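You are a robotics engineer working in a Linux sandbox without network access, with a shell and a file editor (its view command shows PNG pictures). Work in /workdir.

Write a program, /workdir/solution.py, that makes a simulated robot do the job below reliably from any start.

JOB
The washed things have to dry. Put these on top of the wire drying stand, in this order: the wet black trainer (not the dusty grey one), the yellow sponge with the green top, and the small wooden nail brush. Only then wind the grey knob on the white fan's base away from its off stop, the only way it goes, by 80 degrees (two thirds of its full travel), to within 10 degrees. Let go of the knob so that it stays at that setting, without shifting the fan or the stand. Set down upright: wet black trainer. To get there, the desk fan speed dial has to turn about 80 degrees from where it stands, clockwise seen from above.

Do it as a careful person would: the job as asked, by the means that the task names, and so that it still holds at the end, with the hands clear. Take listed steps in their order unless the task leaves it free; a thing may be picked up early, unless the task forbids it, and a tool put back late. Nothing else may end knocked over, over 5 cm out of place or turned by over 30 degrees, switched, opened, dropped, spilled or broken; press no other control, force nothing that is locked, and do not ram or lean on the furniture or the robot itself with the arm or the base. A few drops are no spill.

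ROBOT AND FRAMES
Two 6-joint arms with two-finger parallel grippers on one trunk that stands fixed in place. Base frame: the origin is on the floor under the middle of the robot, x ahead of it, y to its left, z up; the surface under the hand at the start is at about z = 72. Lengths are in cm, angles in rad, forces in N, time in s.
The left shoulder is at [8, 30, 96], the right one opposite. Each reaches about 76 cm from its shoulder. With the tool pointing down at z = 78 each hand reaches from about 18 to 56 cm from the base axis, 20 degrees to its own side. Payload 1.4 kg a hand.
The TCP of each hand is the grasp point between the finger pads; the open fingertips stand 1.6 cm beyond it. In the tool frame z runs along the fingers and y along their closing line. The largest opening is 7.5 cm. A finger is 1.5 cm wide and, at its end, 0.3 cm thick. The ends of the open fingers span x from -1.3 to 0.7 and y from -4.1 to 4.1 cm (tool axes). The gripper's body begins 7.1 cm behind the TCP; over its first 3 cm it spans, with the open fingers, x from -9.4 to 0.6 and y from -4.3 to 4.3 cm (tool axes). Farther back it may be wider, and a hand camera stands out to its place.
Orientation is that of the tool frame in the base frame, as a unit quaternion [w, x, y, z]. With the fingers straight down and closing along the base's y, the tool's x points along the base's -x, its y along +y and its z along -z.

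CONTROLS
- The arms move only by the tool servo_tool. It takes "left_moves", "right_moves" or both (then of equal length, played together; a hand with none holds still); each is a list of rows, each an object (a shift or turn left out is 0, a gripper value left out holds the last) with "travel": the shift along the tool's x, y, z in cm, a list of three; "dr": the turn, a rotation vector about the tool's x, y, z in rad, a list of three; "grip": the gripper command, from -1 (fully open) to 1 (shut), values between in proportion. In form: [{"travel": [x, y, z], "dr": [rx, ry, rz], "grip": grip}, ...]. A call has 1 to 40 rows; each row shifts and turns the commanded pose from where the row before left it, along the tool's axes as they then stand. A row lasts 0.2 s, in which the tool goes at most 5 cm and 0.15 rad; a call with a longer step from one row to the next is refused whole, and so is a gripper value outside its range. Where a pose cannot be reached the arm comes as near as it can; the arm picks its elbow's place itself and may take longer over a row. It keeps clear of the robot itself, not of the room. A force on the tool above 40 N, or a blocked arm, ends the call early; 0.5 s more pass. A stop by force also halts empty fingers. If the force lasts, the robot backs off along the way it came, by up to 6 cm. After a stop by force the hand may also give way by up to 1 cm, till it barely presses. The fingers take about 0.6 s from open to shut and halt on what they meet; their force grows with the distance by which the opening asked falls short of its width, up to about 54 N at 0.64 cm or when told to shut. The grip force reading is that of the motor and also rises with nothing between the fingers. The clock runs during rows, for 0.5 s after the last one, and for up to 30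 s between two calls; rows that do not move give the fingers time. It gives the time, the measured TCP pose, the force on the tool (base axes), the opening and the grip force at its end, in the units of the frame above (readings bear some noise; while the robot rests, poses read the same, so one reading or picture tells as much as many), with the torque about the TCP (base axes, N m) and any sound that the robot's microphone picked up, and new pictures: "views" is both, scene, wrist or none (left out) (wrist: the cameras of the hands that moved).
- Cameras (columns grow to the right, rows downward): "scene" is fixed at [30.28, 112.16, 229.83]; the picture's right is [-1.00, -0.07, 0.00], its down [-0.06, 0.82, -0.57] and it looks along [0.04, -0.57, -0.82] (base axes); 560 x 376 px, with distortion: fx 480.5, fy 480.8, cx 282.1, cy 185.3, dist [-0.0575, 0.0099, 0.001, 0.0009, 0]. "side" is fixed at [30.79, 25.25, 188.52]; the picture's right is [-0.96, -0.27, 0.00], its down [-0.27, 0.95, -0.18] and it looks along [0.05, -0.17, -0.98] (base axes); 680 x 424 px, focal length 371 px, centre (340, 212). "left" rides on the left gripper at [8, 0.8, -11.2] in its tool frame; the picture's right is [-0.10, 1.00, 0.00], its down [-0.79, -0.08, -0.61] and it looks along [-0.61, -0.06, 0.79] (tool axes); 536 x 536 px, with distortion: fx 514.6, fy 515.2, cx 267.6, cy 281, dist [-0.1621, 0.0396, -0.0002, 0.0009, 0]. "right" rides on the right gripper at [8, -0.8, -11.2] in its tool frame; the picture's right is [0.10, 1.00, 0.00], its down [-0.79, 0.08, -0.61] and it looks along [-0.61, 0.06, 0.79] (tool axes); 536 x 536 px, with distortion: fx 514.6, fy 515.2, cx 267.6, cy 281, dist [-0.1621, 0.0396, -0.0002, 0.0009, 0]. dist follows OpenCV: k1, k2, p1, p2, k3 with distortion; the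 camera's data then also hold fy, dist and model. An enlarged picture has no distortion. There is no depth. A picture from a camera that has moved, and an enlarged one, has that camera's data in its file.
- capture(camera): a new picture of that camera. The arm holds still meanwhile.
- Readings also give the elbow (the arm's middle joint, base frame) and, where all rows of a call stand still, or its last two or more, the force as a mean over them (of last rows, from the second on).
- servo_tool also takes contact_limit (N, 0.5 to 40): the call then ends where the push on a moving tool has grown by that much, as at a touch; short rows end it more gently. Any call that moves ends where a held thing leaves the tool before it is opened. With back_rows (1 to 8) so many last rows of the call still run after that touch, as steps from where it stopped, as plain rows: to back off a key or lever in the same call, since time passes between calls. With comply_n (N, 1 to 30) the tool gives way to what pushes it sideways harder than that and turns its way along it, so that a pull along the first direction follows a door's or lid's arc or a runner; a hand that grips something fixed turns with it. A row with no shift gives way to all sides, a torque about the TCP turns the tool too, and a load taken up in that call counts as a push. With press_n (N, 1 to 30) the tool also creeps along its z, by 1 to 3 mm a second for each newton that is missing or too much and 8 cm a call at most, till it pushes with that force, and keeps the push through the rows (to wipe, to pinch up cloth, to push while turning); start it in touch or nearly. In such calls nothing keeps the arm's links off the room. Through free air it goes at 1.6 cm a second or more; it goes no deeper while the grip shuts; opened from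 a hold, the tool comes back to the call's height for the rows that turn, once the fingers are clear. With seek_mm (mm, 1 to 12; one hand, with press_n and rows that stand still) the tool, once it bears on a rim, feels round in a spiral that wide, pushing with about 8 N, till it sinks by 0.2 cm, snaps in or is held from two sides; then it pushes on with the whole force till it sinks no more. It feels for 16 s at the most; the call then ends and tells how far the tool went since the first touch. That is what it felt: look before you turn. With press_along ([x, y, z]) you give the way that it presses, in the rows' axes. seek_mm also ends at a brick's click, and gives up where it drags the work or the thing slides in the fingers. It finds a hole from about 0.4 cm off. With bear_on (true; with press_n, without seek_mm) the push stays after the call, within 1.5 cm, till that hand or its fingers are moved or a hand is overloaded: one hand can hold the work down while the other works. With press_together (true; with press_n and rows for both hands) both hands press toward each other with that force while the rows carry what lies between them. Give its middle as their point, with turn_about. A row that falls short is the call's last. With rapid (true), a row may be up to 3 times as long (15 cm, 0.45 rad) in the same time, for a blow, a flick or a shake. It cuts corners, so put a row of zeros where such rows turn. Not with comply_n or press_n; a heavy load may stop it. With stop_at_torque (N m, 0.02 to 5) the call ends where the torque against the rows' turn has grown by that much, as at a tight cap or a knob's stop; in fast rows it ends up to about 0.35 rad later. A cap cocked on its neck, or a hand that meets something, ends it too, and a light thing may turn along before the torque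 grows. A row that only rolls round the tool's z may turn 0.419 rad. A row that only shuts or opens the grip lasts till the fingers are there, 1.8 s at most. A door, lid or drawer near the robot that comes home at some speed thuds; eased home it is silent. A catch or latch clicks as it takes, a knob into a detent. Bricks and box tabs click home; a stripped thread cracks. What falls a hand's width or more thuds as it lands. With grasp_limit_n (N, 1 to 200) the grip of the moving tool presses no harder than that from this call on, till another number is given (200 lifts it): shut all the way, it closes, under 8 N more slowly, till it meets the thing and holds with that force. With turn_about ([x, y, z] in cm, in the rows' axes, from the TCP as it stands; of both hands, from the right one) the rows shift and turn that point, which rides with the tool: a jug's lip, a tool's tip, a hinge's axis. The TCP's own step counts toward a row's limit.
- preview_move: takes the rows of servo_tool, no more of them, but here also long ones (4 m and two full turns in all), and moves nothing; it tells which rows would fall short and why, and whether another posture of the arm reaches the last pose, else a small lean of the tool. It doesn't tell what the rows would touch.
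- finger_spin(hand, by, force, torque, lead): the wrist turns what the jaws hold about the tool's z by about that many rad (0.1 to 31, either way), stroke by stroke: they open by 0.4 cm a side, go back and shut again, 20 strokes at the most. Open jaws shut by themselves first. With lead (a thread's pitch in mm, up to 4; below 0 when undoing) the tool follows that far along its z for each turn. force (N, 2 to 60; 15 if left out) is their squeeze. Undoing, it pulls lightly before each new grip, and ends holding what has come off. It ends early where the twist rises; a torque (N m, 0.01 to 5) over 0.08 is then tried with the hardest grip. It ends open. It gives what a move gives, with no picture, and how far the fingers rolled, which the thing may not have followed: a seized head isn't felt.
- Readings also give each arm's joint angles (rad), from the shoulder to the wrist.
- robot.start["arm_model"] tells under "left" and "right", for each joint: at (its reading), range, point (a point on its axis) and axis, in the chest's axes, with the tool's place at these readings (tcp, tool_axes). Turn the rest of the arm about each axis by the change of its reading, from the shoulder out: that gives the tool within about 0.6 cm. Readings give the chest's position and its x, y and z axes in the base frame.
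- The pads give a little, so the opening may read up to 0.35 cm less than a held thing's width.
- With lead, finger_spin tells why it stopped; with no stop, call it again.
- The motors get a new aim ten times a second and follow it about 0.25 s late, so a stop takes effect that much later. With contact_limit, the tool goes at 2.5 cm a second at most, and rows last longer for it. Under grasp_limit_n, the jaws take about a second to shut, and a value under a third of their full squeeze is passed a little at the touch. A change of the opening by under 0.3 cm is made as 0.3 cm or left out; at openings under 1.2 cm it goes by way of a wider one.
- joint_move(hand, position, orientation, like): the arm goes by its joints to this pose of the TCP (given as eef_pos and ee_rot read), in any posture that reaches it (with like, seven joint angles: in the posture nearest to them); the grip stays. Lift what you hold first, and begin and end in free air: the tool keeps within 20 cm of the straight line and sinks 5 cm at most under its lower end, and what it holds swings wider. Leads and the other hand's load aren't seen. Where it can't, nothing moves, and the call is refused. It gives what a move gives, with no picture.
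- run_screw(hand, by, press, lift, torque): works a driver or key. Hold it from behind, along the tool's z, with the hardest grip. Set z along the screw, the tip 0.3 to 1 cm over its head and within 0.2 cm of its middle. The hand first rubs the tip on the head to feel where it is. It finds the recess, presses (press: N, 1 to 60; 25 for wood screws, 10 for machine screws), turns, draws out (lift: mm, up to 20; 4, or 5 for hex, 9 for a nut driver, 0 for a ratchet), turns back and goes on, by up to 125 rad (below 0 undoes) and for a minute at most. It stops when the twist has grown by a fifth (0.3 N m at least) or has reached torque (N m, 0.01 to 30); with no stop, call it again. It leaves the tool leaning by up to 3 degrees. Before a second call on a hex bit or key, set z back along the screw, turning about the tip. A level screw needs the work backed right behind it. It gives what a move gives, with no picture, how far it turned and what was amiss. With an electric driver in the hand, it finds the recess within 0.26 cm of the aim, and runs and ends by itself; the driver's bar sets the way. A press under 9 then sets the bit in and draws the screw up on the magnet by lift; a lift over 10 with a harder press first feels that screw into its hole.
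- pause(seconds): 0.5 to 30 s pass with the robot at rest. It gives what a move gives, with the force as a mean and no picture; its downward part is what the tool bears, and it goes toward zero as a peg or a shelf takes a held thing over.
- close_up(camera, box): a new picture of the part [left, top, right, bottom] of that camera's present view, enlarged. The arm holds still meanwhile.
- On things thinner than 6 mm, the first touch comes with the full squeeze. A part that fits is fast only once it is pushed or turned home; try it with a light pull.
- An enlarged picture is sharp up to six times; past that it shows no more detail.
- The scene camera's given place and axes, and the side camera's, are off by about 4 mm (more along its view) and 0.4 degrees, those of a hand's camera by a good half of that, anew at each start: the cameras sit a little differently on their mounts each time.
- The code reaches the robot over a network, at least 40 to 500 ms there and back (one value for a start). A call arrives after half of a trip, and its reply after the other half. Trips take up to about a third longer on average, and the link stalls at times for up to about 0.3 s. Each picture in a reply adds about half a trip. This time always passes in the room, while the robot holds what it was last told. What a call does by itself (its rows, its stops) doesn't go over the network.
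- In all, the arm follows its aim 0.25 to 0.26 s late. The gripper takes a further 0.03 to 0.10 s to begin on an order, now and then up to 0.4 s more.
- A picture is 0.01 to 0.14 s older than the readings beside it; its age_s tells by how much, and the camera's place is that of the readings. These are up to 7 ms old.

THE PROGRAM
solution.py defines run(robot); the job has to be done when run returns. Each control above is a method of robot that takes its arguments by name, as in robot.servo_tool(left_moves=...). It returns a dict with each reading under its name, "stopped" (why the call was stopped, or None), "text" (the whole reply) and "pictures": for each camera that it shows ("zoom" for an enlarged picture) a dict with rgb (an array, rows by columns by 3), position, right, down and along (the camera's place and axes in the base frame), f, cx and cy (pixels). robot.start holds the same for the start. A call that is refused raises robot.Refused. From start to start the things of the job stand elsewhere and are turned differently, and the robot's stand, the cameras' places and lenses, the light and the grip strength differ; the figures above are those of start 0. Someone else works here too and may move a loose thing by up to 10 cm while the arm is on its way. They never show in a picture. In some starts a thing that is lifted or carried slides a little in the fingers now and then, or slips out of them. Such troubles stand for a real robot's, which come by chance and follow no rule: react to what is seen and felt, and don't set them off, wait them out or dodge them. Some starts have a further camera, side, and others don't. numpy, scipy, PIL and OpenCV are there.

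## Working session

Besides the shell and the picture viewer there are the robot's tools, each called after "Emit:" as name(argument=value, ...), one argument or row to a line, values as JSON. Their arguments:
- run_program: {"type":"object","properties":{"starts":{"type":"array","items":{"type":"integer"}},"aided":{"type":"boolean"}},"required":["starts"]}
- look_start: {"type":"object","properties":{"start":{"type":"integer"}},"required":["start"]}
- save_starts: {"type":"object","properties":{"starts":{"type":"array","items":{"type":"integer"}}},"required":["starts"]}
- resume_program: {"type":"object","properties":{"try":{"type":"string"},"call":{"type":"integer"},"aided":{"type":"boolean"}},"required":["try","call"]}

Start 0 reads:
time_s: 0.0
left_eef_pos: [39.64, 29.92, 88.5]
left_ee_rot: [-0.002, 0.004, 1.0, 0.003]
left_wrist_force: [0.5, 0.0, -0.1]
left_torque: [0.01, 0.01, -0.01]
left_grip_width: 7.5
left_grip_force: 0.0
left_joint angles: [0.005, 0.468, 0.0, 1.627, 1.049, 1.576, -0.005]
left_elbow: [19.9, 29.89, 119.61]
right_eef_pos: [39.75, -30.3, 88.44]
right_ee_rot: [0.001, 0.0, 1.0, -0.003]
right_wrist_force: [0.0, 0.0, 0.0]
right_torque: [-0.05, -0.01, -0.01]
right_grip_width: 7.5
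right_grip_force: 0.1
right_joint angles: [-0.005, 0.468, 0.0, 1.628, 1.044, 1.576, -0.005]
right_elbow: [19.91, -30.1, 119.6]
chest position: [-0.01, -0.0, 96.01]
chest axes: [[1.0, 0.0, 0.0], [0.0, 1.0, 0.0], [0.0, 0.0, 1.0]]
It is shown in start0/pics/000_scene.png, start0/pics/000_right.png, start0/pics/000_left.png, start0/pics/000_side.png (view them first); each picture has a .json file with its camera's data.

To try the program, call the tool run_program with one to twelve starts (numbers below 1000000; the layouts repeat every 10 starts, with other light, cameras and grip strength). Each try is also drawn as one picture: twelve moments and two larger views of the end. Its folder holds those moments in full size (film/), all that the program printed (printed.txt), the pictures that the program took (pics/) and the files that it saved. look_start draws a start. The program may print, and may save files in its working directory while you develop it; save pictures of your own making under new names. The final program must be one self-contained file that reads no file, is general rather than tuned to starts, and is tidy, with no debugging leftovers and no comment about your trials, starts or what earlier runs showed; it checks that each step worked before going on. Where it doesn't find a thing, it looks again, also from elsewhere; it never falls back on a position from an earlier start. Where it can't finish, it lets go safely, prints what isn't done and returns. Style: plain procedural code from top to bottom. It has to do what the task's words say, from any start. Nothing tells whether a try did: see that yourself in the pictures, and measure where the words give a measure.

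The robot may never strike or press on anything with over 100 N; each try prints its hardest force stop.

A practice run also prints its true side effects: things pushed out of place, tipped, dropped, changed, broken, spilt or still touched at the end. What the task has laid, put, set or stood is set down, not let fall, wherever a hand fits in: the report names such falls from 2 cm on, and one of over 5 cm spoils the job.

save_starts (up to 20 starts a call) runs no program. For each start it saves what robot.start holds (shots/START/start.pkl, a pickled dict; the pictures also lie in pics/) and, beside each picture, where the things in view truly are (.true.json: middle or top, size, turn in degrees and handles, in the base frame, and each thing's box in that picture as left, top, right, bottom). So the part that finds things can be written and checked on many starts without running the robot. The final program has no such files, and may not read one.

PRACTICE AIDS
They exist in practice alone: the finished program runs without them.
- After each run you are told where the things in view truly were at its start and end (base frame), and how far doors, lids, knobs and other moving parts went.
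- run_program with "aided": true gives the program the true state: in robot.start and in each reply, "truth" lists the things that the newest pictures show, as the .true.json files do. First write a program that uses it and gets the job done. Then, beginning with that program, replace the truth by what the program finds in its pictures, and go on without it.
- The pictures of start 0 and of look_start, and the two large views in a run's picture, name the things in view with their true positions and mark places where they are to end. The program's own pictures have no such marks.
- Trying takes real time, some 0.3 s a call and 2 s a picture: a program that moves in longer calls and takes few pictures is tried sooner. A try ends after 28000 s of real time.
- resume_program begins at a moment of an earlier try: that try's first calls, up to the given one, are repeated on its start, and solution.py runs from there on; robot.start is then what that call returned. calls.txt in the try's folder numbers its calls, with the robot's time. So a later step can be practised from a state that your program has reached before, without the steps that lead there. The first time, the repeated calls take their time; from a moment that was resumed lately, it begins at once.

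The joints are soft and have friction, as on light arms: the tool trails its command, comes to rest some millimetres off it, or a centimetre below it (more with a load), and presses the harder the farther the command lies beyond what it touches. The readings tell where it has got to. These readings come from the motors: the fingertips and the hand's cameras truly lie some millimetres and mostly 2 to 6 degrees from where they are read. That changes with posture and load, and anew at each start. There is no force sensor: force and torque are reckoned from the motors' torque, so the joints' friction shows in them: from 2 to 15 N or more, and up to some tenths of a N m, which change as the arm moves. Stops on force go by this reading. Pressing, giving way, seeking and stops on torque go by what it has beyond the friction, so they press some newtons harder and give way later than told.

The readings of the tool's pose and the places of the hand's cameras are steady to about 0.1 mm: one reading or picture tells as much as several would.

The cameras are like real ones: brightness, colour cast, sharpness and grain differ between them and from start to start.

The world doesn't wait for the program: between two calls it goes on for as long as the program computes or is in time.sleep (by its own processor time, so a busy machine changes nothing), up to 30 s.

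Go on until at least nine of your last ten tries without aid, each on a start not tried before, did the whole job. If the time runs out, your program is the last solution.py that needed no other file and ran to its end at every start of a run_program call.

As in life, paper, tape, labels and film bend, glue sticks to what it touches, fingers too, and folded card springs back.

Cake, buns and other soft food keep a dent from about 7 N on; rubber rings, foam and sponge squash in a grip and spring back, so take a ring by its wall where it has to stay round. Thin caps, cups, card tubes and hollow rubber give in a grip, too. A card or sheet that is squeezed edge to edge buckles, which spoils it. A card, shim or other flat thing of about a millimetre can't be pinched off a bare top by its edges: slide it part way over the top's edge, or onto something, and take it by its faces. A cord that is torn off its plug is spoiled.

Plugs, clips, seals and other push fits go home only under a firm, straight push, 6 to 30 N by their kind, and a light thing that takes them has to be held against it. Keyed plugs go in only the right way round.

```bash
cd /workdir; ls -laR . | head -50; cat start0/pics/*.json; nproc; free -g; python3 -c "import cv2, scipy, numpy; print(cv2.__version__, scipy.__version__, numpy.__version__)"; pip list 2>/dev/null
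```

```text
.:
total 16
drwxr-xr-x  4 agent agent 4096 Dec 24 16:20 .
drwxr-xr-x 22 root  root  4096 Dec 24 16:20 ..
drwxr-xr-x  2 agent agent 4096 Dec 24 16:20 pics
drwxr-xr-x  3 agent agent 4096 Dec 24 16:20 start0

./pics:
total 8
drwxr-xr-x 2 agent agent 4096 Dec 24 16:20 .
drwxr-xr-x 4 agent agent 4096 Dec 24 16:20 ..

./start0:
total 12
drwxr-xr-x 3 agent agent 4096 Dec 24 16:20 .
drwxr-xr-x 4 agent agent 4096 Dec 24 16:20 ..
drwxr-xr-x 2 agent agent 4096 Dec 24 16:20 pics

./start0/pics:
total 1424
drwxr-xr-x 2 agent agent   4096 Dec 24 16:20 .
drwxr-xr-x 3 agent agent   4096 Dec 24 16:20 ..
-rw-r--r-- 1 agent agent    274 Jan  1  1970 000_left.json
-rw-r--r-- 1 agent agent 398030 Jan  1  1970 000_left.png
-rw-r--r-- 1 agent agent    273 Jan  1  1970 000_right.json
-rw-r--r-- 1 agent agent 264945 Jan  1  1970 000_right.png
-rw-r--r-- 1 agent agent    273 Jan  1  1970 000_scene.json
-rw-r--r-- 1 agent agent 299741 Jan  1  1970 000_scene.png
-rw-r--r-- 1 agent agent    195 Jan  1  1970 000_side.json
-rw-r--r-- 1 agent agent 462628 Jan  1  1970 000_side.png
{"position": [31.73, 30.76, 99.73], "right": [0.1059, 0.9944, 0.0052], "down": [0.7882, -0.0872, 0.6092], "along": [0.6062, -0.0605, -0.793], "f": 514.6, "cx": 267.6, "cy": 281.0, "fy": 515.2, "dist": [-0.1621, 0.0396, -0.0002, 0.0009, 0], "model": "radial", "age_s": 0.029}{"position": [31.87, -31.08, 99.74], "right": [-0.0981, 0.9952, -0.0052], "down": [0.7859, 0.0807, 0.6132], "along": [0.6106, 0.056, -0.79], "f": 514.6, "cx": 267.6, "cy": 281.0, "fy": 515.2, "dist": [-0.1621, 0.0396, -0.0002, 0.0009, 0], "model": "radial", "age_s": 0.029}{"position": [30.28, 112.16, 229.83], "right": [-0.9972, -0.0743, 0.0], "down": [-0.0609, 0.818, -0.572], "along": [0.0425, -0.5705, -0.8202], "f": 480.5, "cx": 282.1, "cy": 185.3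, "fy": 480.8, "dist": [-0.0575, 0.0099, 0.001, 0.0009, 0], "model": "radial", "age_s": 0.096}{"position": [30.79, 25.25, 188.52], "right": [-0.9624, -0.2715, 0.0], "down": [-0.2671, 0.9471, -0.178], "along": [0.0483, -0.1713, -0.984], "f": 371.2, "cx": 340.0, "cy": 212.0, "age_s": 0.082}2
               total        used        free      shared  buff/cache   available
Mem:               3           0           3           0           0           3
Swap:              0           0           0
4.12.0 1.16.1 2.3.5
```

View /workdir/start0/pics/000_scene.png

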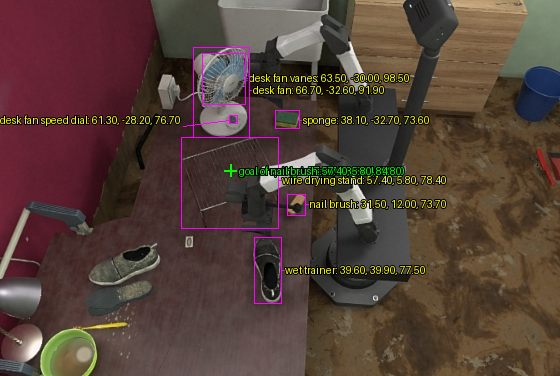

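View /workdir/start0/pics/000_side.png

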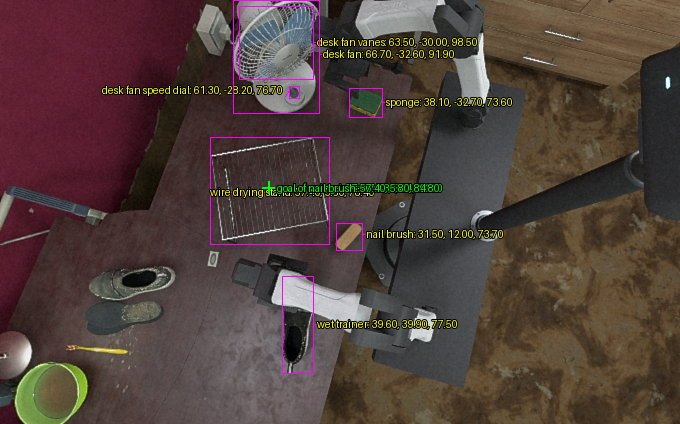

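View /workdir/start0/pics/000_left.png

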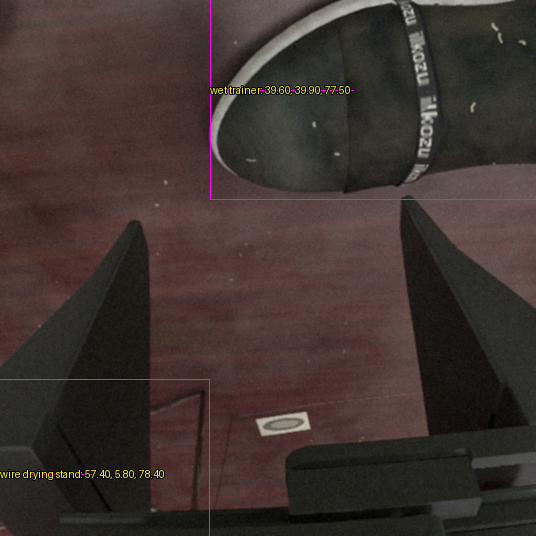

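View /workdir/start0/pics/000_right.png

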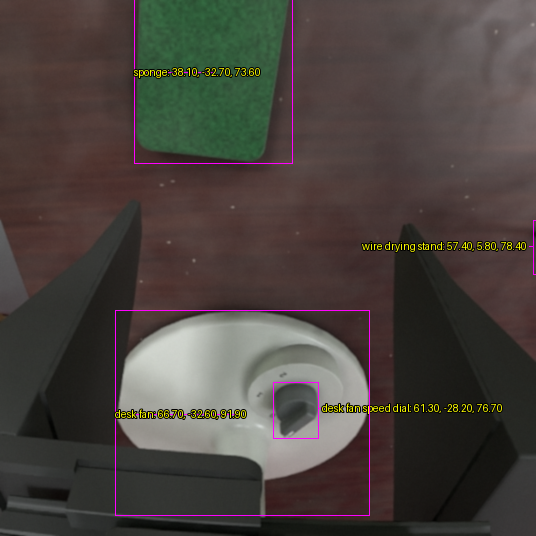

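Emit:
save_starts(
  starts=[0,1,2,3,4,5,6,7,8,9,10,11,12,13,14,15,16,17,18,19],
)

```text
shots/0: start.pkl, pics/000_scene.true.json, pics/000_right.true.json, pics/000_left.true.json, pics/000_side.true.json
shots/1: start.pkl, pics/000_scene.true.json, pics/000_right.true.json, pics/000_left.true.json, pics/000_side.true.json
shots/2: start.pkl, pics/000_scene.true.json, pics/000_right.true.json, pics/000_left.true.json, pics/000_side.true.json
shots/3: start.pkl, pics/000_scene.true.json, pics/000_right.true.json, pics/000_left.true.json, pics/000_side.true.json
shots/4: start.pkl, pics/000_scene.true.json, pics/000_right.true.json, pics/000_left.true.json, pics/000_side.true.json
shots/5: start.pkl, pics/000_scene.true.json, pics/000_right.true.json, pics/000_left.true.json, pics/000_side.true.json
shots/6: start.pkl, pics/000_scene.true.json, pics/000_right.true.json, pics/000_left.true.json, pics/000_side.true.json
shots/7: start.pkl, pics/000_scene.true.json, pics/000_right.true.json, pics/000_left.true.json, pics/000_side.true.json
shots/8: start.pkl, pics/000_scene.true.json, pics/000_right.true.json, pics/000_left.true.json, pics/000_side.true.json
shots/9: start.pkl, pics/000_scene.true.json, pics/000_right.true.json, pics/000_left.true.json, pics/000_side.true.json
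shots/10: start.pkl, pics/000_scene.true.json, pics/000_right.true.json, pics/000_left.true.json, pics/000_side.true.json
shots/11: start.pkl, pics/000_scene.true.json, pics/000_right.true.json, pics/000_left.true.json, pics/000_side.true.json
shots/12: start.pkl, pics/000_scene.true.json, pics/000_right.true.json, pics/000_left.true.json, pics/000_side.true.json
shots/13: start.pkl, pics/000_scene.true.json, pics/000_right.true.json, pics/000_left.true.json, pics/000_side.true.json
shots/14: start.pkl, pics/000_scene.true.json, pics/000_right.true.json, pics/000_left.true.json, pics/000_side.true.json
shots/15: start.pkl, pics/000_scene.true.json, pics/000_right.true.json, pics/000_left.true.json, pics/000_side.true.json
shots/16: start.pkl, pics/000_scene.true.json, pics/000_right.true.json, pics/000_left.true.json, pics/000_side.true.json
shots/17: start.pkl, pics/000_scene.true.json, pics/000_right.true.json, pics/000_left.true.json, pics/000_side.true.json
shots/18: start.pkl, pics/000_scene.true.json, pics/000_right.true.json, pics/000_left.true.json, pics/000_side.true.json
shots/19: start.pkl, pics/000_scene.true.json, pics/000_right.true.json, pics/000_left.true.json, pics/000_side.true.json
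```

```bash
cd /workdir; ls -R shots/0; cat shots/0/pics/000_scene.true.json; echo; python3 - <<'E'
import pickle, numpy as np
s=pickle.load(open('shots/0/start.pkl','rb'))
for k,v in s.items():
    if k=='pictures':
        for c,p in v.items():
            print(c,{a:(b.shape if a=='rgb' else b) for a,b in p.items()})
    else: print(k,':',v)
E
which gcc g++ cc; python3 --version; python3 -c "import torch" ; python3 -c "import sklearn"; python3 -c "import numba"; python3 -c "import matplotlib"
```

```text
shots/0:
pics
start.pkl

shots/0/pics:
000_left.json
000_left.png
000_left.true.json
000_right.json
000_right.png
000_right.true.json
000_scene.json
000_scene.png
000_scene.true.json
000_side.json
000_side.png
000_side.true.json
{"time_s": 0.0, "things": [{"name": "wet trainer", "centre": [39.6, 39.9, 77.5], "size": [26.3, 9.3, 11.0], "yaw": -78.0, "tilt": 0, "foot_top_z": [72.0, 83.0], "box": [254, 237, 281, 303]}, {"name": "wire drying stand", "top": [57.4, 5.8, 84.8], "size": [30.0, 25.0], "yaw": -154.0}, {"name": "sponge", "centre": [38.1, -32.7, 73.6], "corners": [[43.0, -30.4, 72.3], [34.1, -29.0, 74.9], [33.2, -35.0, 72.3], [42.1, -36.4, 72.3]], "top_z": 75.2, "box": [275, 110, 299, 128]}, {"name": "nail brush", "centre": [31.5, 12.0, 73.7], "size": [9.5, 3.6, 3.4], "yaw": 63.0, "tilt": 0, "foot_top_z": [72.0, 75.4], "box": [287, 194, 305, 215]}, {"name": "desk fan speed dial", "centre": [61.3, -28.2, 76.7], "handles": [[61.3, -28.2, 76.6]], "moves": "turns", "axis": [0.0, 0.0, -1.0], "pivot": [61.3, -28.2, 75.6], "now": 0.0, "shut_open": [0.0, 120.0], "box": [229, 115, 237, 123]}, {"name": "desk fan vanes", "centre": [63.5, -30.0, 98.5], "moves": "turns", "axis": [0.77, -0.63, 0.0], "pivot": [65.6, -31.7, 98.5], "now": -0.6, "shut_open": [0.0, 180.0], "box":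 [202, 53, 245, 104]}, {"name": "desk fan", "centre": [66.7, -32.6, 91.9], "size": [26.8, 22.0, 39.9], "yaw": -129.0, "tilt": 0, "foot_top_z": [72.0, 111.9], "handles": [[66.3, -32.3, 85.7]], "box": [193, 47, 249, 137]}, {"name": "wire drying stand", "centre": [57.4, 5.8, 78.4], "size": [30.6, 25.6, 12.8], "yaw": -154.0, "tilt": 0, "foot_top_z": [72.0, 84.8], "box": [181, 137, 278, 228]}]}
stopped : None
text : time_s: 0.0
left_eef_pos: [39.64, 29.92, 88.5]
left_ee_rot: [-0.002, 0.004, 1.0, 0.003]
left_wrist_force: [0.5, 0.0, -0.1]
left_torque: [0.01, 0.01, -0.01]
left_grip_width: 7.5
left_grip_force: 0.0
left_joint angles: [0.005, 0.468, 0.0, 1.627, 1.049, 1.576, -0.005]
left_elbow: [19.9, 29.89, 119.61]
right_eef_pos: [39.75, -30.3, 88.44]
right_ee_rot: [0.001, 0.0, 1.0, -0.003]
right_wrist_force: [0.0, 0.0, 0.0]
right_torque: [-0.05, -0.01, -0.01]
right_grip_width: 7.5
right_grip_force: 0.1
right_joint angles: [-0.005, 0.468, 0.0, 1.628, 1.044, 1.576, -0.005]
right_elbow: [19.91, -30.1, 119.6]
chest position: [-0.01, -0.0, 96.01]
chest axes: [[1.0, 0.0, 0.0], [0.0, 1.0, 0.0], [0.0, 0.0, 1.0]]
time_s : 0.0
left_eef_pos : [39.64, 29.92, 88.5]
left_ee_rot : [-0.002, 0.004, 1.0, 0.003]
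left_wrist_force : [0.5, 0.0, -0.1]
left_torque : [0.01, 0.01, -0.01]
left_grip_width : 7.5
left_grip_force : 0.0
left_joint angles : [0.005, 0.468, 0.0, 1.627, 1.049, 1.576, -0.005]
left_elbow : [19.9, 29.89, 119.61]
right_eef_pos : [39.75, -30.3, 88.44]
right_ee_rot : [0.001, 0.0, 1.0, -0.003]
right_wrist_force : [0.0, 0.0, 0.0]
right_torque : [-0.05, -0.01, -0.01]
right_grip_width : 7.5
right_grip_force : 0.1
right_joint angles : [-0.005, 0.468, 0.0, 1.628, 1.044, 1.576, -0.005]
right_elbow : [19.91, -30.1, 119.6]
chest position : [-0.01, -0.0, 96.01]
chest axes : [[1.0, 0.0, 0.0], [0.0, 1.0, 0.0], [0.0, 0.0, 1.0]]
scene {'position': array([ 30.28, 112.16, 229.83]), 'right': array([-0.9972, -0.0743,  0.    ]), 'down': array([-0.0609,  0.818 , -0.572 ]), 'along': array([ 0.0425, -0.5705, -0.8202]), 'f': 480.5, 'cx': 282.1, 'cy': 185.3, 'fy': 480.8, 'dist': array([-0.0575,  0.0099,  0.001 ,  0.0009,  0.    ]), 'model': 'radial', 'age_s': 0.096, 'rgb': (376, 560, 3)}
right {'position': array([ 31.87, -31.08,  99.74]), 'right': array([-0.0981,  0.9952, -0.0052]), 'down': array([0.7859, 0.0807, 0.6132]), 'along': array([ 0.6106,  0.056 , -0.79  ]), 'f': 514.6, 'cx': 267.6, 'cy': 281.0, 'fy': 515.2, 'dist': array([-0.1621,  0.0396, -0.0002,  0.0009,  0.    ]), 'model': 'radial', 'age_s': 0.029, 'rgb': (536, 536, 3)}
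left {'position': array([31.73, 30.76, 99.73]), 'right': array([0.1059, 0.9944, 0.0052]), 'down': array([ 0.7882, -0.0872,  0.6092]), 'along': array([ 0.6062, -0.0605, -0.793 ]), 'f': 514.6, 'cx': 267.6, 'cy': 281.0, 'fy': 515.2, 'dist': array([-0.1621,  0.0396, -0.0002,  0.0009,  0.    ]), 'model': 'radial', 'age_s': 0.029, 'rgb': (536, 536, 3)}
side {'position': array([ 30.79,  25.25, 188.52]), 'right': array([-0.9624, -0.2715,  0.    ]), 'down': array([-0.2671,  0.9471, -0.178 ]), 'along': array([ 0.0483, -0.1713, -0.984 ]), 'f': 371.2, 'cx': 340.0, 'cy': 212.0, 'age_s': 0.082, 'rgb': (424, 680, 3)}
arm_model : {'left': {'at': [0.00471, 0.46775, 0.0, 1.62682, 1.04964, 1.57551, -0.00454], 'range': [[-2.58309, 3.01942], [-1.53589, 2.05949], [0.0, 0.0], [0.03491, 3.05433], [-1.53589, 1.53589], [0.03491, 3.10669], [-2.05949, 2.05949]], 'point': [[6.0, 30.0, -4.09], [8.0, 29.99, 0.0], [8.0, 29.99, 0.0], [19.9, 29.93, 23.56], [44.12, 29.82, 16.51], [48.05, 29.81, 9.1], [44.09, 29.84, 5.58]], 'axis': [[0.0, 0.0, -1.0], [0.0046, 1.0, 0.0], [0.0, 0.0, 0.0], [0.0046, 1.0, 0.0], [0.0046, 1.0, 0.0], [1.0, -0.0046, -0.0027], [0.0027, -0.0048, 1.0]], 'slides': [False, False, False, False, False, False, False], 'tcp': [39.65, 29.94, -7.51], 'tool_axes': [[-1.0, 0.0092, 0.0027], [0.0092, 0.9999, 0.0048], [-0.0027, 0.0048, -1.0]]}, 'right': {'at': [-0.00524, 0.46722, 0.0, 1.62857, 1.04371, 1.57621, -0.00524], 'range': [[-2.58309, 3.01942], [-1.53589, 2.05949], [0.0, 0.0], [0.03491, 3.05433], [-1.53589, 1.53589], [0.03491, 3.10669], [-2.05949, 2.05949]], 'point': [[6.0, -30.0, -4.09], [8.0, -30.01, 0.0], [8.0, -30.01, 0.0], [19.89, -30.07, 23.57], [44.1, -30.19, 16.48], [48.06, -30.22, 9.09], [44.12, -30.22, 5.55]], 'axis': [[0.0, 0.0, 1.0], [0.0052, 1.0, 0.0], [0.0, 0.0, 0.0], [0.0052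, 1.0, 0.0], [0.0052, 1.0, 0.0], [-1.0, 0.0052, -0.002], [0.002, -0.0055, -1.0]], 'slides': [False, False, False, False, False, False, False], 'tcp': [39.75, -30.29, -7.56], 'tool_axes': [[-1.0, -0.0001, -0.002], [-0.0001, 1.0, -0.0055], [0.002, -0.0055, -1.0]]}}
Python 3.13.15which: no gcc in (/usr/local/sbin:/usr/local/bin:/usr/sbin:/usr/bin:/sbin:/bin)
which: no g++ in (/usr/local/sbin:/usr/local/bin:/usr/sbin:/usr/bin:/sbin:/bin)
which: no cc in (/usr/local/sbin:/usr/local/bin:/usr/sbin:/usr/bin:/sbin:/bin)
Traceback (most recent call last):
  File "<string>", line 1, in <module>
    import torch
ModuleNotFoundError: No module named 'torch'
Traceback (most recent call last):
  File "<string>", line 1, in <module>
    import sklearn
ModuleNotFoundError: No module named 'sklearn'
Traceback (most recent call last):
  File "<string>", line 1, in <module>
    import numba
ModuleNotFoundError: No module named 'numba'
Traceback (most recent call last):
  File "<string>", line 1, in <module>
    import matplotlib
ModuleNotFoundError: No module named 'matplotlib'
```

```bash
cd /workdir; mkdir -p v; python3 - <<'E'
import pickle, numpy as np, cv2
ims=[]
for i in range(10):
    s=pickle.load(open(f'shots/{i}/start.pkl','rb'))
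    im=s['pictures']['scene']['rgb'][:,:,::-1].copy()
    print(i,im.shape,list(s['pictures']),s['pictures']['scene']['position'],s['pictures']['scene']['along'],s['pictures']['scene']['f'], s['pictures'].get('side',{}).get('position'),s['pictures'].get('side',{}).get('f'), s['chest position'] if 'chest position' in s else None)
    im=cv2.resize(im,(560,376))
    cv2.putText(im,str(i),(5,25),0,1,(0,255,255),2)
    ims.append(im)
ims+= [np.zeros_like(ims[0])]*2
cv2.imwrite('v/a.png',np.vstack([np.hstack(ims[i*3:i*3+3]) for i in range(4)]))
E
```

```text
0 (376, 560, 3) ['scene', 'right', 'left', 'side'] [ 30.28 112.16 229.83] [ 0.0425 -0.5705 -0.8202] 480.5 [ 30.79  25.25 188.52] 371.2 [-0.01, -0.0, 96.01]
1 (376, 560, 3) ['scene', 'right', 'left', 'side'] [ -1.69 106.92 222.59] [ 0.2209 -0.5755 -0.7874] 480.5 [ 41.47 -17.96 183.47] 466.2 [-0.01, -0.0, 96.0]
2 (376, 560, 3) ['scene', 'right', 'left', 'side'] [121.06  46.73 194.71] [-0.5947 -0.2946 -0.748 ] 480.5 [ 19.66  24.81 188.28] 409.1 [0.01, -0.01, 96.0]
3 (376, 560, 3) ['scene', 'right', 'left', 'side'] [ 65.84  47.66 165.94] [-0.2569 -0.4572 -0.8514] 447.7 [ 54.82 -16.15 180.03] 431.9 [0.01, -0.0, 96.0]
4 (376, 560, 3) ['scene', 'right', 'left', 'side'] [ 78.08  41.81 171.53] [-0.4463 -0.3546 -0.8216] 480.5 [ 36.61  35.49 220.66] 582.5 [0.0, -0.0, 96.0]
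5 (376, 560, 3) ['scene', 'right', 'left', 'side'] [ 61.76  69.62 166.43] [-0.2227 -0.5976 -0.7702] 480.5 [ 37.49  -5.55 189.78] 411.9 [-0.01, 0.0, 96.01]
6 (376, 560, 3) ['scene', 'right', 'left', 'side'] [ 80.36  82.13 143.81] [-0.4398 -0.694  -0.57  ] 433.5 [ 30.01  27.53 191.13] 441.6 [0.02, -0.02, 96.0]
7 (376, 560, 3) ['scene', 'right', 'left', 'side'] [ 94.28  42.36 162.14] [-0.5414 -0.366  -0.7569] 480.5 [ 32.3   39.29 181.16] 411.1 [-0.01, -0.01, 96.01]
8 (376, 560, 3) ['scene', 'right', 'left', 'side'] [ 20.5  -66.3  149.12] [ 0.2337  0.6882 -0.6869] 366.5 [ 31.73  40.87 181.75] 405.5 [0.01, 0.01, 96.0]
9 (376, 560, 3) ['scene', 'right', 'left', 'side'] [118.15  27.19 143.31] [-0.8309 -0.1713 -0.5294] 446.8 [ 16.    -8.09 189.39] 582.5 [0.0, -0.0, 95.98]
```

View /workdir/v/a.png

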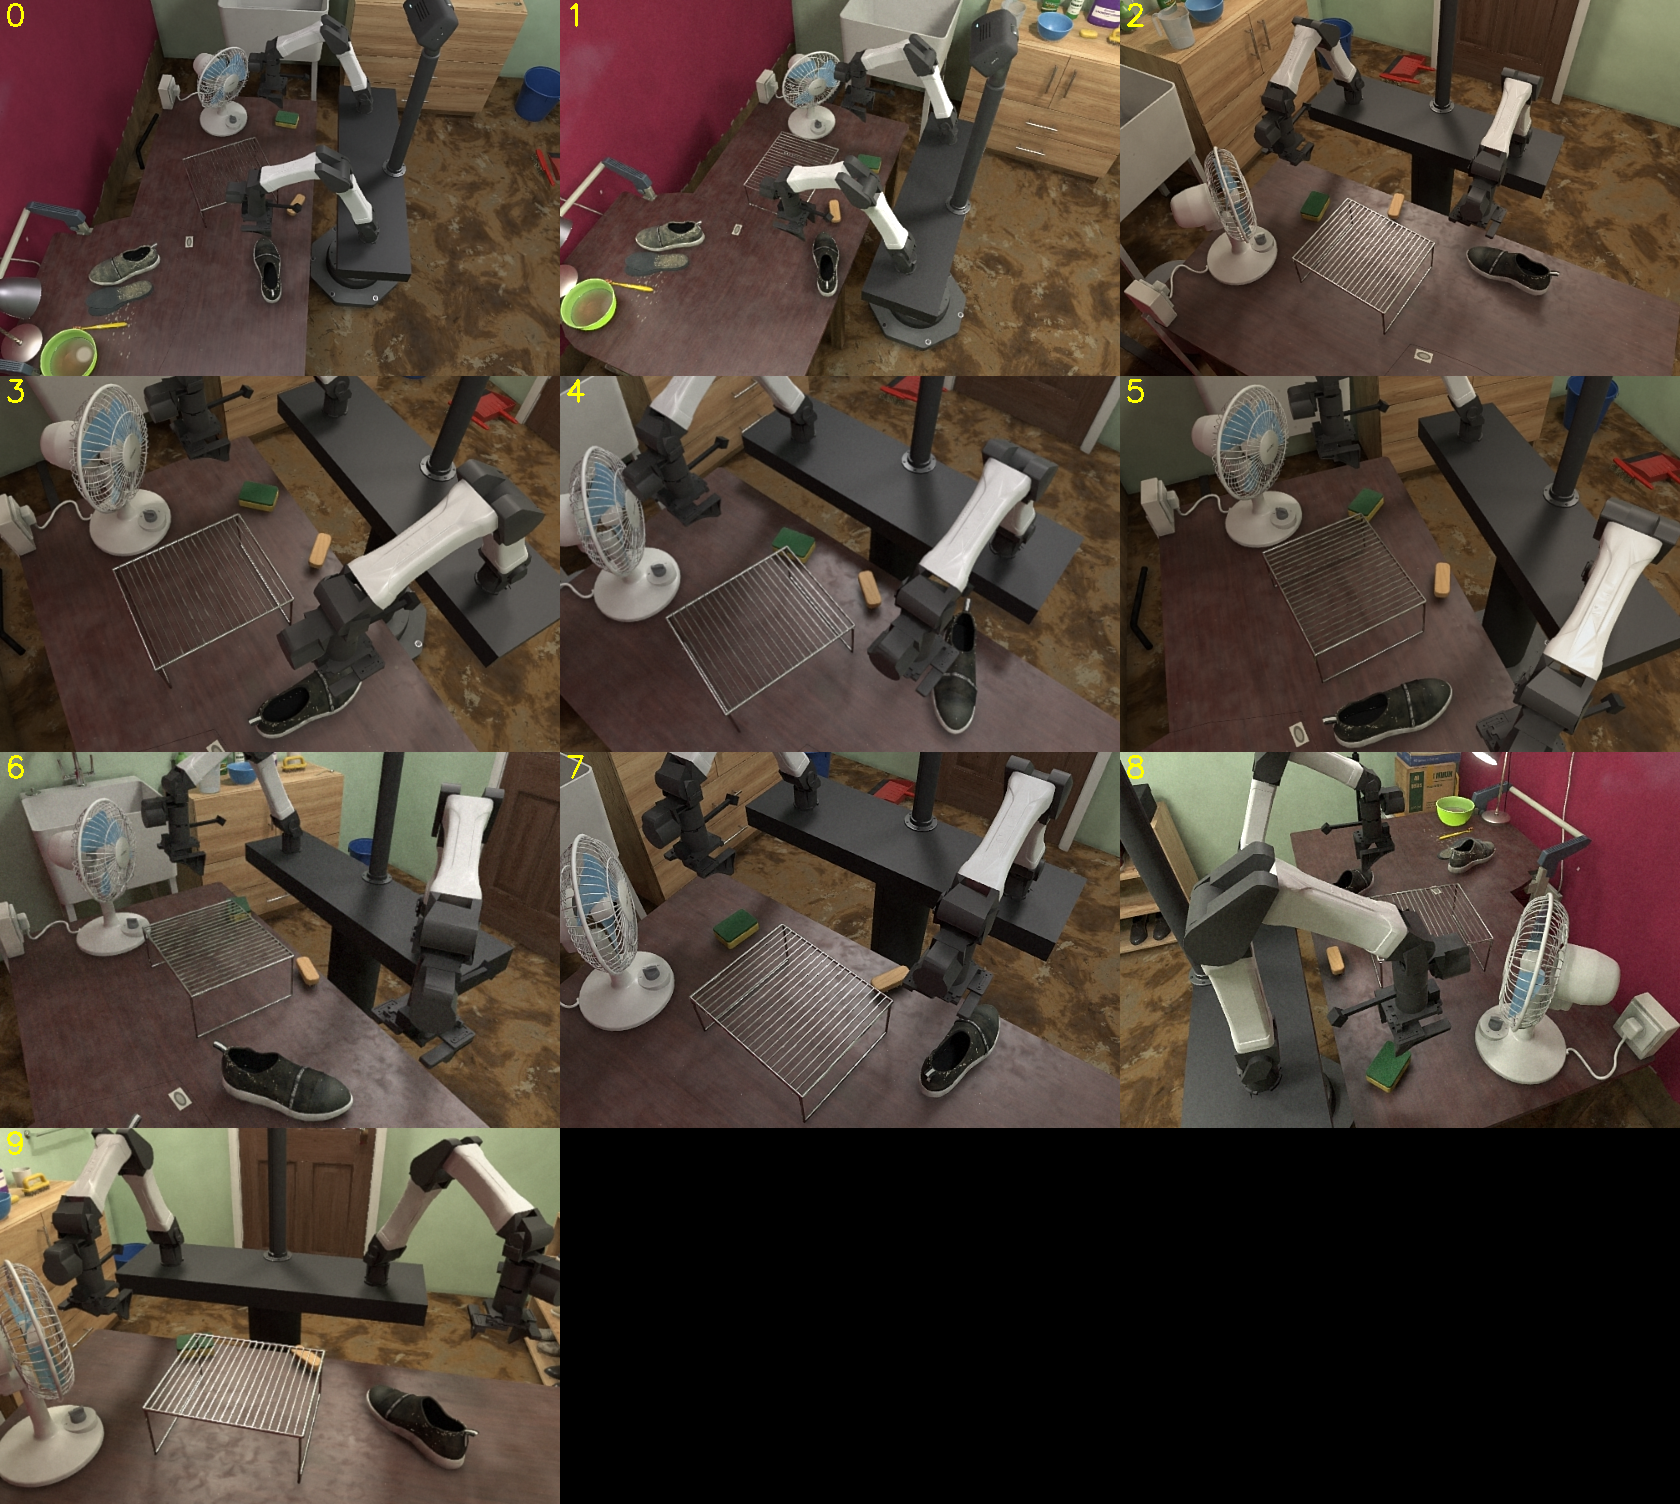

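```bash
cd /workdir; python3 - <<'E'
import pickle, numpy as np, cv2, json
ims=[]
for i in range(10):
    s=pickle.load(open(f'shots/{i}/start.pkl','rb'))
    im=s['pictures']['side']['rgb'][:,:,::-1].copy()
    im=cv2.resize(im,(680,424))
    cv2.putText(im,str(i),(5,25),0,1,(0,255,255),2)
    ims.append(im)
ims+= [np.zeros_like(ims[0])]*2
cv2.imwrite('v/b.png',np.vstack([np.hstack(ims[i*3:i*3+3]) for i in range(4)]))
for i in range(20):
    s=pickle.load(open(f'shots/{i}/start.pkl','rb'))
    print('---',i,list(s['pictures']),s['left_eef_pos'],s['right_eef_pos'], s['pictures']['scene']['position'])
    T={}
    for c in s['pictures']:
        for t in json.load(open(f'shots/{i}/pics/000_{c}.true.json'))['things']:
            if 'top' in t: continue
            T[t['name']]=t
    for n,t in T.items():
        if n=='desk fan vanes': print('   ',n,t['centre'],t['axis']); continue
        print('   ',n,t['centre'],t.get('size'),t.get('yaw'),t.get('tilt'),t.get('corners',''), t.get('axis',''), t.get('now',''))
E
```

```text
--- 0 ['scene', 'right', 'left', 'side'] [39.64, 29.92, 88.5] [39.75, -30.3, 88.44] [ 30.28 112.16 229.83]
    wet trainer [39.6, 39.9, 77.5] [26.3, 9.3, 11.0] -78.0 0   
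    sponge [38.1, -32.7, 73.6] None None None [[43.0, -30.4, 72.3], [34.1, -29.0, 74.9], [33.2, -35.0, 72.3], [42.1, -36.4, 72.3]]  
    nail brush [31.5, 12.0, 73.7] [9.5, 3.6, 3.4] 63.0 0   
    desk fan speed dial [61.3, -28.2, 76.7] None None None  [0.0, 0.0, -1.0] 0.0
    desk fan vanes [63.5, -30.0, 98.5] [0.77, -0.63, 0.0]
    desk fan [66.7, -32.6, 91.9] [26.8, 22.0, 39.9] -129.0 0   
    wire drying stand [57.4, 5.8, 78.4] [30.6, 25.6, 12.8] -154.0 0   
--- 1 ['scene', 'right', 'left', 'side'] [39.95, 29.86, 88.56] [39.73, -30.25, 88.46] [ -1.69 106.92 222.59]
    wet trainer [33.0, 32.4, 77.5] [26.3, 9.3, 11.0] -66.0 0   
    sponge [34.2, -17.0, 73.6] None None None [[39.1, -19.3, 74.9], [38.2, -13.4, 72.3], [29.3, -14.7, 72.3], [30.2, -20.6, 73.7]]  
    nail brush [38.3, 10.6, 73.7] [9.5, 3.6, 3.4] 118.0 0   
    desk fan speed dial [61.3, -28.2, 76.7] None None None  [0.0, 0.0, -1.0] 0.0
    desk fan vanes [63.5, -30.0, 98.5] [0.77, -0.63, 0.0]
    desk fan [66.7, -32.6, 91.9] [26.8, 22.0, 39.9] -129.0 0   
    wire drying stand [58.2, 3.7, 78.4] [30.6, 25.6, 12.8] -93.0 0   
--- 2 ['scene', 'right', 'left', 'side'] [39.37, 30.32, 89.06] [39.67, -30.28, 88.44] [121.06  46.73 194.71]
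    wet trainer [42.0, 41.7, 77.5] [26.3, 9.3, 11.0] -95.0 0   
    sponge [46.3, -22.0, 73.6] None None None [[51.2, -24.3, 72.3], [50.3, -18.4, 73.7], [41.4, -19.7, 74.9], [42.3, -25.6, 72.3]]  
    nail brush [35.2, 1.8, 73.7] [9.5, 3.6, 3.4] 12.0 0   
    desk fan speed dial [66.3, -28.2, 76.7] None None None  [0.0, 0.0, -1.0] 0.0
    desk fan vanes [68.5, -30.0, 98.5] [0.77, -0.63, 0.0]
    desk fan [71.7, -32.6, 91.9] [26.8, 22.0, 39.9] -129.0 0   
    wire drying stand [60.4, 4.9, 78.4] [30.6, 25.6, 12.8] -96.0 0   
--- 3 ['scene', 'right', 'left', 'side'] [39.83, 29.94, 88.46] [39.77, -29.9, 88.44] [ 65.84  47.66 165.94]
    wet trainer [49.3, 30.1, 77.5] [26.3, 9.3, 11.0] 180.0 0   
    sponge [33.5, -22.6, 73.6] None None None [[38.8, -23.5, 72.3], [32.3, -17.3, 73.7], [28.2, -21.7, 72.3], [34.7, -27.9, 72.3]]  
    nail brush [28.6, 0.5, 73.7] [9.5, 3.6, 3.4] 42.0 0   
    desk fan speed dial [61.3, -28.2, 76.7] None None None  [0.0, 0.0, -1.0] 0.0
    desk fan vanes [63.5, -30.0, 98.5] [0.77, -0.63, 0.0]
    desk fan [66.7, -32.6, 91.9] [26.8, 22.0, 39.9] -129.0 0   
    wire drying stand [58.8, 0.8, 78.4] [30.6, 25.6, 12.8] -180.0 0   
--- 4 ['scene', 'right', 'left', 'side'] [39.74, 29.93, 88.64] [39.89, -29.93, 88.55] [ 78.08  41.81 171.53]
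    wet trainer [32.7, 36.1, 77.5] [26.3, 9.3, 11.0] 26.0 0   
    sponge [29.0, -14.1, 73.6] None None None [[33.0, -17.7, 72.3], [30.8, -9.0, 72.3], [25.0, -10.5, 73.7], [27.2, -19.2, 74.9]]  
    nail brush [27.9, 9.2, 73.7] [9.5, 3.6, 3.4] -127.0 0   
    desk fan speed dial [56.3, -33.2, 76.7] None None None  [0.0, 0.0, -1.0] 0.0
    desk fan vanes [58.5, -35.0, 98.5] [0.77, -0.63, 0.0]
    desk fan [61.7, -37.6, 91.9] [26.8, 22.0, 39.9] -129.0 0   
    wire drying stand [53.4, -0.4, 78.4] [30.6, 25.6, 12.8] 166.0 0   
    desk fan cord [76.3, -47.8, 73.2] None None None [[83.1, -46.0, 76.5], [69.9, -43.5, 73.0], [72.7, -50.8, 72.7], [77.8, -50.4, 73.4]]  
--- 5 ['scene', 'right', 'left', 'side'] [33.11, 53.18, 88.74] [39.68, -30.27, 88.42] [ 61.76  69.62 166.43]
    wet trainer [51.5, 33.1, 77.5] [26.3, 9.3, 11.0] -178.0 0   
    sponge [38.5, -26.2, 73.6] None None None [[43.8, -25.4, 74.9], [39.8, -21.0, 72.3], [33.2, -27.0, 72.3], [37.2, -31.4, 72.3]]  
    nail brush [29.2, 6.0, 73.7] [9.5, 3.6, 3.4] 65.0 0   
    desk fan speed dial [61.3, -28.2, 76.7] None None None  [0.0, 0.0, -1.0] 0.0
    desk fan vanes [63.5, -30.0, 98.5] [0.77, -0.63, 0.0]
    desk fan [66.7, -32.6, 91.9] [26.8, 22.0, 39.9] -129.0 0   
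    wire drying stand [53.1, 4.3, 78.4] [30.6, 25.6, 12.8] -80.0 0   
--- 6 ['scene', 'right', 'left', 'side'] [32.42, 53.93, 88.8] [39.47, -30.25, 88.47] [ 80.36  82.13 143.81]
    wet trainer [53.0, 39.5, 77.5] [26.3, 9.3, 11.0] 133.0 0   
    sponge [29.5, -24.0, 73.6] None None None [[33.7, -20.7, 72.3], [28.0, -18.8, 72.3], [25.3, -27.3, 73.7], [31.0, -29.2, 72.3]]  
    nail brush [29.2, 13.4, 73.7] [9.5, 3.6, 3.4] -105.0 0   
    desk fan speed dial [61.3, -28.2, 76.7] None None None  [0.0, 0.0, -1.0] 0.0
    desk fan vanes [63.5, -30.0, 98.5] [0.77, -0.63, 0.0]
    desk fan [66.7, -32.6, 91.9] [26.8, 22.0, 39.9] -129.0 0   
    wire drying stand [49.1, 2.7, 78.4] [30.6, 25.6, 12.8] 91.0 0   
--- 7 ['scene', 'right', 'left', 'side'] [39.84, 30.22, 88.55] [39.74, -29.95, 88.43] [ 94.28  42.36 162.14]
    wet trainer [43.2, 36.4, 77.5] [26.3, 9.3, 11.0] 170.0 0   
    sponge [44.2, -23.5, 73.6] None None None [[49.1, -21.2, 72.3], [40.2, -19.9, 73.7], [39.3, -25.8, 72.3], [48.2, -27.1, 72.3]]  
    nail brush [36.4, 16.0, 73.7] [9.5, 3.6, 3.4] 152.0 0   
    desk fan speed dial [66.3, -28.2, 76.7] None None None  [0.0, 0.0, -1.0] 0.0
    desk fan vanes [68.5, -30.0, 98.5] [0.77, -0.63, 0.0]
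    wire drying stand [58.0, 5.5, 78.4] [30.6, 25.6, 12.8] 83.0 0   
    desk fan [71.7, -32.6, 91.9] [26.8, 22.0, 39.9] -129.0 0   
--- 8 ['scene', 'right', 'left', 'side'] [39.37, 30.03, 88.8] [30.31, -30.2, 88.44] [ 20.5  -66.3  149.12]
    wet trainer [36.9, 36.9, 77.5] [26.3, 9.3, 11.0] 47.0 0   
    sponge [30.0, -29.0, 73.6] None None None [[35.3, -28.3, 74.9], [31.4, -23.8, 72.3], [24.7, -29.7, 72.3], [28.6, -34.2, 73.7]]  
    nail brush [24.9, 5.3, 73.7] [9.5, 3.6, 3.4] 91.0 0   
    desk fan speed dial [56.3, -28.2, 76.7] None None None  [0.0, 0.0, -1.0] 0.0
    wire drying stand [49.9, 3.6, 78.4] [30.6, 25.6, 12.8] 176.0 0   
    desk fan vanes [58.5, -30.0, 98.5] [0.77, -0.63, 0.0]
    desk fan [61.7, -32.6, 91.9] [26.8, 22.0, 39.9] -129.0 0   
--- 9 ['scene', 'right', 'left', 'side'] [31.0, 55.31, 88.75] [39.69, -30.03, 88.47] [118.15  27.19 143.31]
    wet trainer [46.7, 40.6, 77.5] [26.3, 9.3, 11.0] -136.0 0   
    sponge [28.9, -14.9, 73.6] None None None [[33.4, -17.9, 73.7], [29.9, -9.6, 72.3], [24.4, -11.9, 73.7], [27.9, -20.2, 74.9]]  
    nail brush [29.2, 14.9, 73.7] [9.5, 3.6, 3.4] 52.0 0   
    desk fan speed dial [61.3, -28.2, 76.7] None None None  [0.0, 0.0, -1.0] 0.0
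    desk fan vanes [63.5, -30.0, 98.5] [0.77, -0.63, 0.0]
    desk fan [66.7, -32.6, 91.9] [26.8, 22.0, 39.9] -129.0 0   
    wire drying stand [51.6, 4.8, 78.4] [30.6, 25.6, 12.8] 89.0 0   
--- 10 ['scene', 'right', 'left', 'side'] [39.68, 29.74, 88.55] [39.74, -30.29, 88.44] [109.5   34.27 156.5 ]
    wet trainer [39.6, 39.9, 77.5] [26.3, 9.3, 11.0] -78.0 0   
    sponge [38.1, -32.7, 73.6] None None None [[43.0, -30.4, 72.3], [34.1, -29.0, 74.9], [33.2, -35.0, 72.3], [42.1, -36.4, 72.3]]  
    nail brush [31.5, 12.0, 73.7] [9.5, 3.6, 3.4] 63.0 0   
    desk fan speed dial [61.3, -28.2, 76.7] None None None  [0.0, 0.0, -1.0] 0.0
    desk fan vanes [63.5, -30.0, 98.5] [0.77, -0.63, 0.0]
    desk fan [66.7, -32.6, 91.9] [26.8, 22.0, 39.9] -129.0 0   
    wire drying stand [57.4, 5.8, 78.4] [30.6, 25.6, 12.8] -154.0 0   
--- 11 ['scene', 'right', 'left', 'side'] [39.94, 30.29, 88.52] [39.7, -30.06, 88.43] [114.68  32.14 142.26]
    wet trainer [33.0, 32.4, 77.5] [26.3, 9.3, 11.0] -66.0 0   
    sponge [34.2, -17.0, 73.6] None None None [[39.1, -19.3, 74.9], [38.2, -13.4, 72.3], [29.3, -14.7, 72.3], [30.2, -20.6, 73.7]]  
    nail brush [38.3, 10.6, 73.7] [9.5, 3.6, 3.4] 118.0 0   
    desk fan speed dial [61.3, -28.2, 76.7] None None None  [0.0, 0.0, -1.0] 0.0
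    desk fan vanes [63.5, -30.0, 98.5] [0.77, -0.63, 0.0]
    desk fan [66.7, -32.6, 91.9] [26.8, 22.0, 39.9] -129.0 0   
    wire drying stand [58.2, 3.7, 78.4] [30.6, 25.6, 12.8] -93.0 0   
--- 12 ['scene', 'right', 'left', 'side'] [39.35, 29.94, 88.93] [39.66, -30.28, 88.44] [112.55  75.17 186.84]
    wet trainer [42.0, 41.7, 77.5] [26.3, 9.3, 11.0] -95.0 0   
    sponge [46.3, -22.0, 73.6] None None None [[51.2, -24.3, 72.3], [50.3, -18.4, 73.7], [41.4, -19.7, 74.9], [42.3, -25.6, 72.3]]  
    nail brush [35.2, 1.8, 73.7] [9.5, 3.6, 3.4] 12.0 0   
    desk fan speed dial [66.3, -28.2, 76.7] None None None  [0.0, 0.0, -1.0] 0.0
    desk fan vanes [68.5, -30.0, 98.5] [0.77, -0.63, 0.0]
    desk fan [71.7, -32.6, 91.9] [26.8, 22.0, 39.9] -129.0 0   
    wire drying stand [60.4, 4.9, 78.4] [30.6, 25.6, 12.8] -96.0 0   
--- 13 ['scene', 'right', 'left', 'side'] [39.77, 29.9, 88.44] [39.77, -29.95, 88.44] [109.01  51.28 183.74]
    wet trainer [49.3, 30.1, 77.5] [26.3, 9.3, 11.0] 180.0 0   
    sponge [33.5, -22.6, 73.6] None None None [[38.8, -23.5, 72.3], [32.3, -17.3, 73.7], [28.2, -21.7, 72.3], [34.7, -27.9, 72.3]]  
    nail brush [28.6, 0.5, 73.7] [9.5, 3.6, 3.4] 42.0 0   
    desk fan speed dial [61.3, -28.2, 76.7] None None None  [0.0, 0.0, -1.0] 0.0
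    desk fan vanes [63.5, -30.0, 98.5] [0.77, -0.63, 0.0]
    desk fan [66.7, -32.6, 91.9] [26.8, 22.0, 39.9] -129.0 0   
    wire drying stand [58.8, 0.8, 78.4] [30.6, 25.6, 12.8] -180.0 0   
--- 14 ['scene', 'right', 'left', 'side'] [39.76, 30.04, 88.7] [39.89, -29.92, 88.57] [102.01  51.24 196.7 ]
    wet trainer [32.7, 36.1, 77.5] [26.3, 9.3, 11.0] 26.0 0   
    sponge [29.0, -14.1, 73.6] None None None [[33.0, -17.7, 72.3], [30.8, -9.0, 72.3], [25.0, -10.5, 73.7], [27.2, -19.2, 74.9]]  
    nail brush [27.9, 9.2, 73.7] [9.5, 3.6, 3.4] -127.0 0   
    desk fan speed dial [56.3, -33.2, 76.7] None None None  [0.0, 0.0, -1.0] 0.0
    desk fan vanes [58.5, -35.0, 98.5] [0.77, -0.63, 0.0]
    desk fan [61.7, -37.6, 91.9] [26.8, 22.0, 39.9] -129.0 0   
    wire drying stand [53.4, -0.4, 78.4] [30.6, 25.6, 12.8] 166.0 0   
    desk fan cord [76.3, -47.8, 73.2] None None None [[83.1, -46.0, 76.5], [69.9, -43.5, 73.0], [72.7, -50.8, 72.7], [77.8, -50.4, 73.4]]  
--- 15 ['scene', 'right', 'left', 'side'] [33.11, 53.18, 88.7] [39.68, -30.06, 88.43] [ 97.37  18.6  168.48]
    wet trainer [51.5, 33.1, 77.5] [26.3, 9.3, 11.0] -178.0 0   
    sponge [38.5, -26.2, 73.6] None None None [[43.8, -25.4, 74.9], [39.8, -21.0, 72.3], [33.2, -27.0, 72.3], [37.2, -31.4, 72.3]]  
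    nail brush [29.2, 6.0, 73.7] [9.5, 3.6, 3.4] 65.0 0   
    desk fan speed dial [61.3, -28.2, 76.7] None None None  [0.0, 0.0, -1.0] 0.0
    desk fan vanes [63.5, -30.0, 98.5] [0.77, -0.63, 0.0]
    desk fan [66.7, -32.6, 91.9] [26.8, 22.0, 39.9] -129.0 0   
    wire drying stand [53.1, 4.3, 78.4] [30.6, 25.6, 12.8] -80.0 0   
--- 16 ['scene', 'right', 'left', 'side'] [32.37, 53.97, 88.79] [39.48, -30.28, 88.48] [ 69.28  88.25 143.71]
    wet trainer [53.0, 39.5, 77.5] [26.3, 9.3, 11.0] 133.0 0   
    sponge [29.5, -24.0, 73.6] None None None [[33.7, -20.7, 72.3], [28.0, -18.8, 72.3], [25.3, -27.3, 73.7], [31.0, -29.2, 72.3]]  
    nail brush [29.2, 13.4, 73.7] [9.5, 3.6, 3.4] -105.0 0   
    desk fan speed dial [61.3, -28.2, 76.7] None None None  [0.0, 0.0, -1.0] 0.0
    desk fan vanes [63.5, -30.0, 98.5] [0.77, -0.63, 0.0]
    desk fan [66.7, -32.6, 91.9] [26.8, 22.0, 39.9] -129.0 0   
    wire drying stand [49.1, 2.7, 78.4] [30.6, 25.6, 12.8] 91.0 0   
--- 17 ['scene', 'right', 'left', 'side'] [39.83, 29.99, 88.54] [39.75, -30.04, 88.45] [108.93  32.32 152.83]
    wet trainer [43.2, 36.4, 77.5] [26.3, 9.3, 11.0] 170.0 0   
    sponge [44.2, -23.5, 73.6] None None None [[49.1, -21.2, 72.3], [40.2, -19.9, 73.7], [39.3, -25.8, 72.3], [48.2, -27.1, 72.3]]  
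    nail brush [36.4, 16.0, 73.7] [9.5, 3.6, 3.4] 152.0 0   
    desk fan speed dial [66.3, -28.2, 76.7] None None None  [0.0, 0.0, -1.0] 0.0
    desk fan vanes [68.5, -30.0, 98.5] [0.77, -0.63, 0.0]
    wire drying stand [58.0, 5.5, 78.4] [30.6, 25.6, 12.8] 83.0 0   
    desk fan [71.7, -32.6, 91.9] [26.8, 22.0, 39.9] -129.0 0   
--- 18 ['scene', 'right', 'left', 'side'] [39.36, 29.76, 88.78] [30.47, -30.22, 88.43] [100.24  43.89 146.92]
    wet trainer [36.9, 36.9, 77.5] [26.3, 9.3, 11.0] 47.0 0   
    sponge [30.0, -29.0, 73.6] None None None [[35.3, -28.3, 74.9], [31.4, -23.8, 72.3], [24.7, -29.7, 72.3], [28.6, -34.2, 73.7]]  
    nail brush [24.9, 5.3, 73.7] [9.5, 3.6, 3.4] 91.0 0   
    desk fan speed dial [56.3, -28.2, 76.7] None None None  [0.0, 0.0, -1.0] 0.0
    wire drying stand [49.9, 3.6, 78.4] [30.6, 25.6, 12.8] 176.0 0   
    desk fan vanes [58.5, -30.0, 98.5] [0.77, -0.63, 0.0]
    desk fan [61.7, -32.6, 91.9] [26.8, 22.0, 39.9] -129.0 0   
--- 19 ['scene', 'right', 'left', 'side'] [30.9, 55.42, 88.81] [39.7, -30.03, 88.48] [ 99.12  61.3  149.98]
    wet trainer [46.7, 40.6, 77.5] [26.3, 9.3, 11.0] -136.0 0   
    sponge [28.9, -14.9, 73.6] None None None [[33.4, -17.9, 73.7], [29.9, -9.6, 72.3], [24.4, -11.9, 73.7], [27.9, -20.2, 74.9]]  
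    nail brush [29.2, 14.9, 73.7] [9.5, 3.6, 3.4] 52.0 0   
    desk fan speed dial [61.3, -28.2, 76.7] None None None  [0.0, 0.0, -1.0] 0.0
    desk fan vanes [63.5, -30.0, 98.5] [0.77, -0.63, 0.0]
    desk fan [66.7, -32.6, 91.9] [26.8, 22.0, 39.9] -129.0 0   
    wire drying stand [51.6, 4.8, 78.4] [30.6, 25.6, 12.8] 89.0 0   
```

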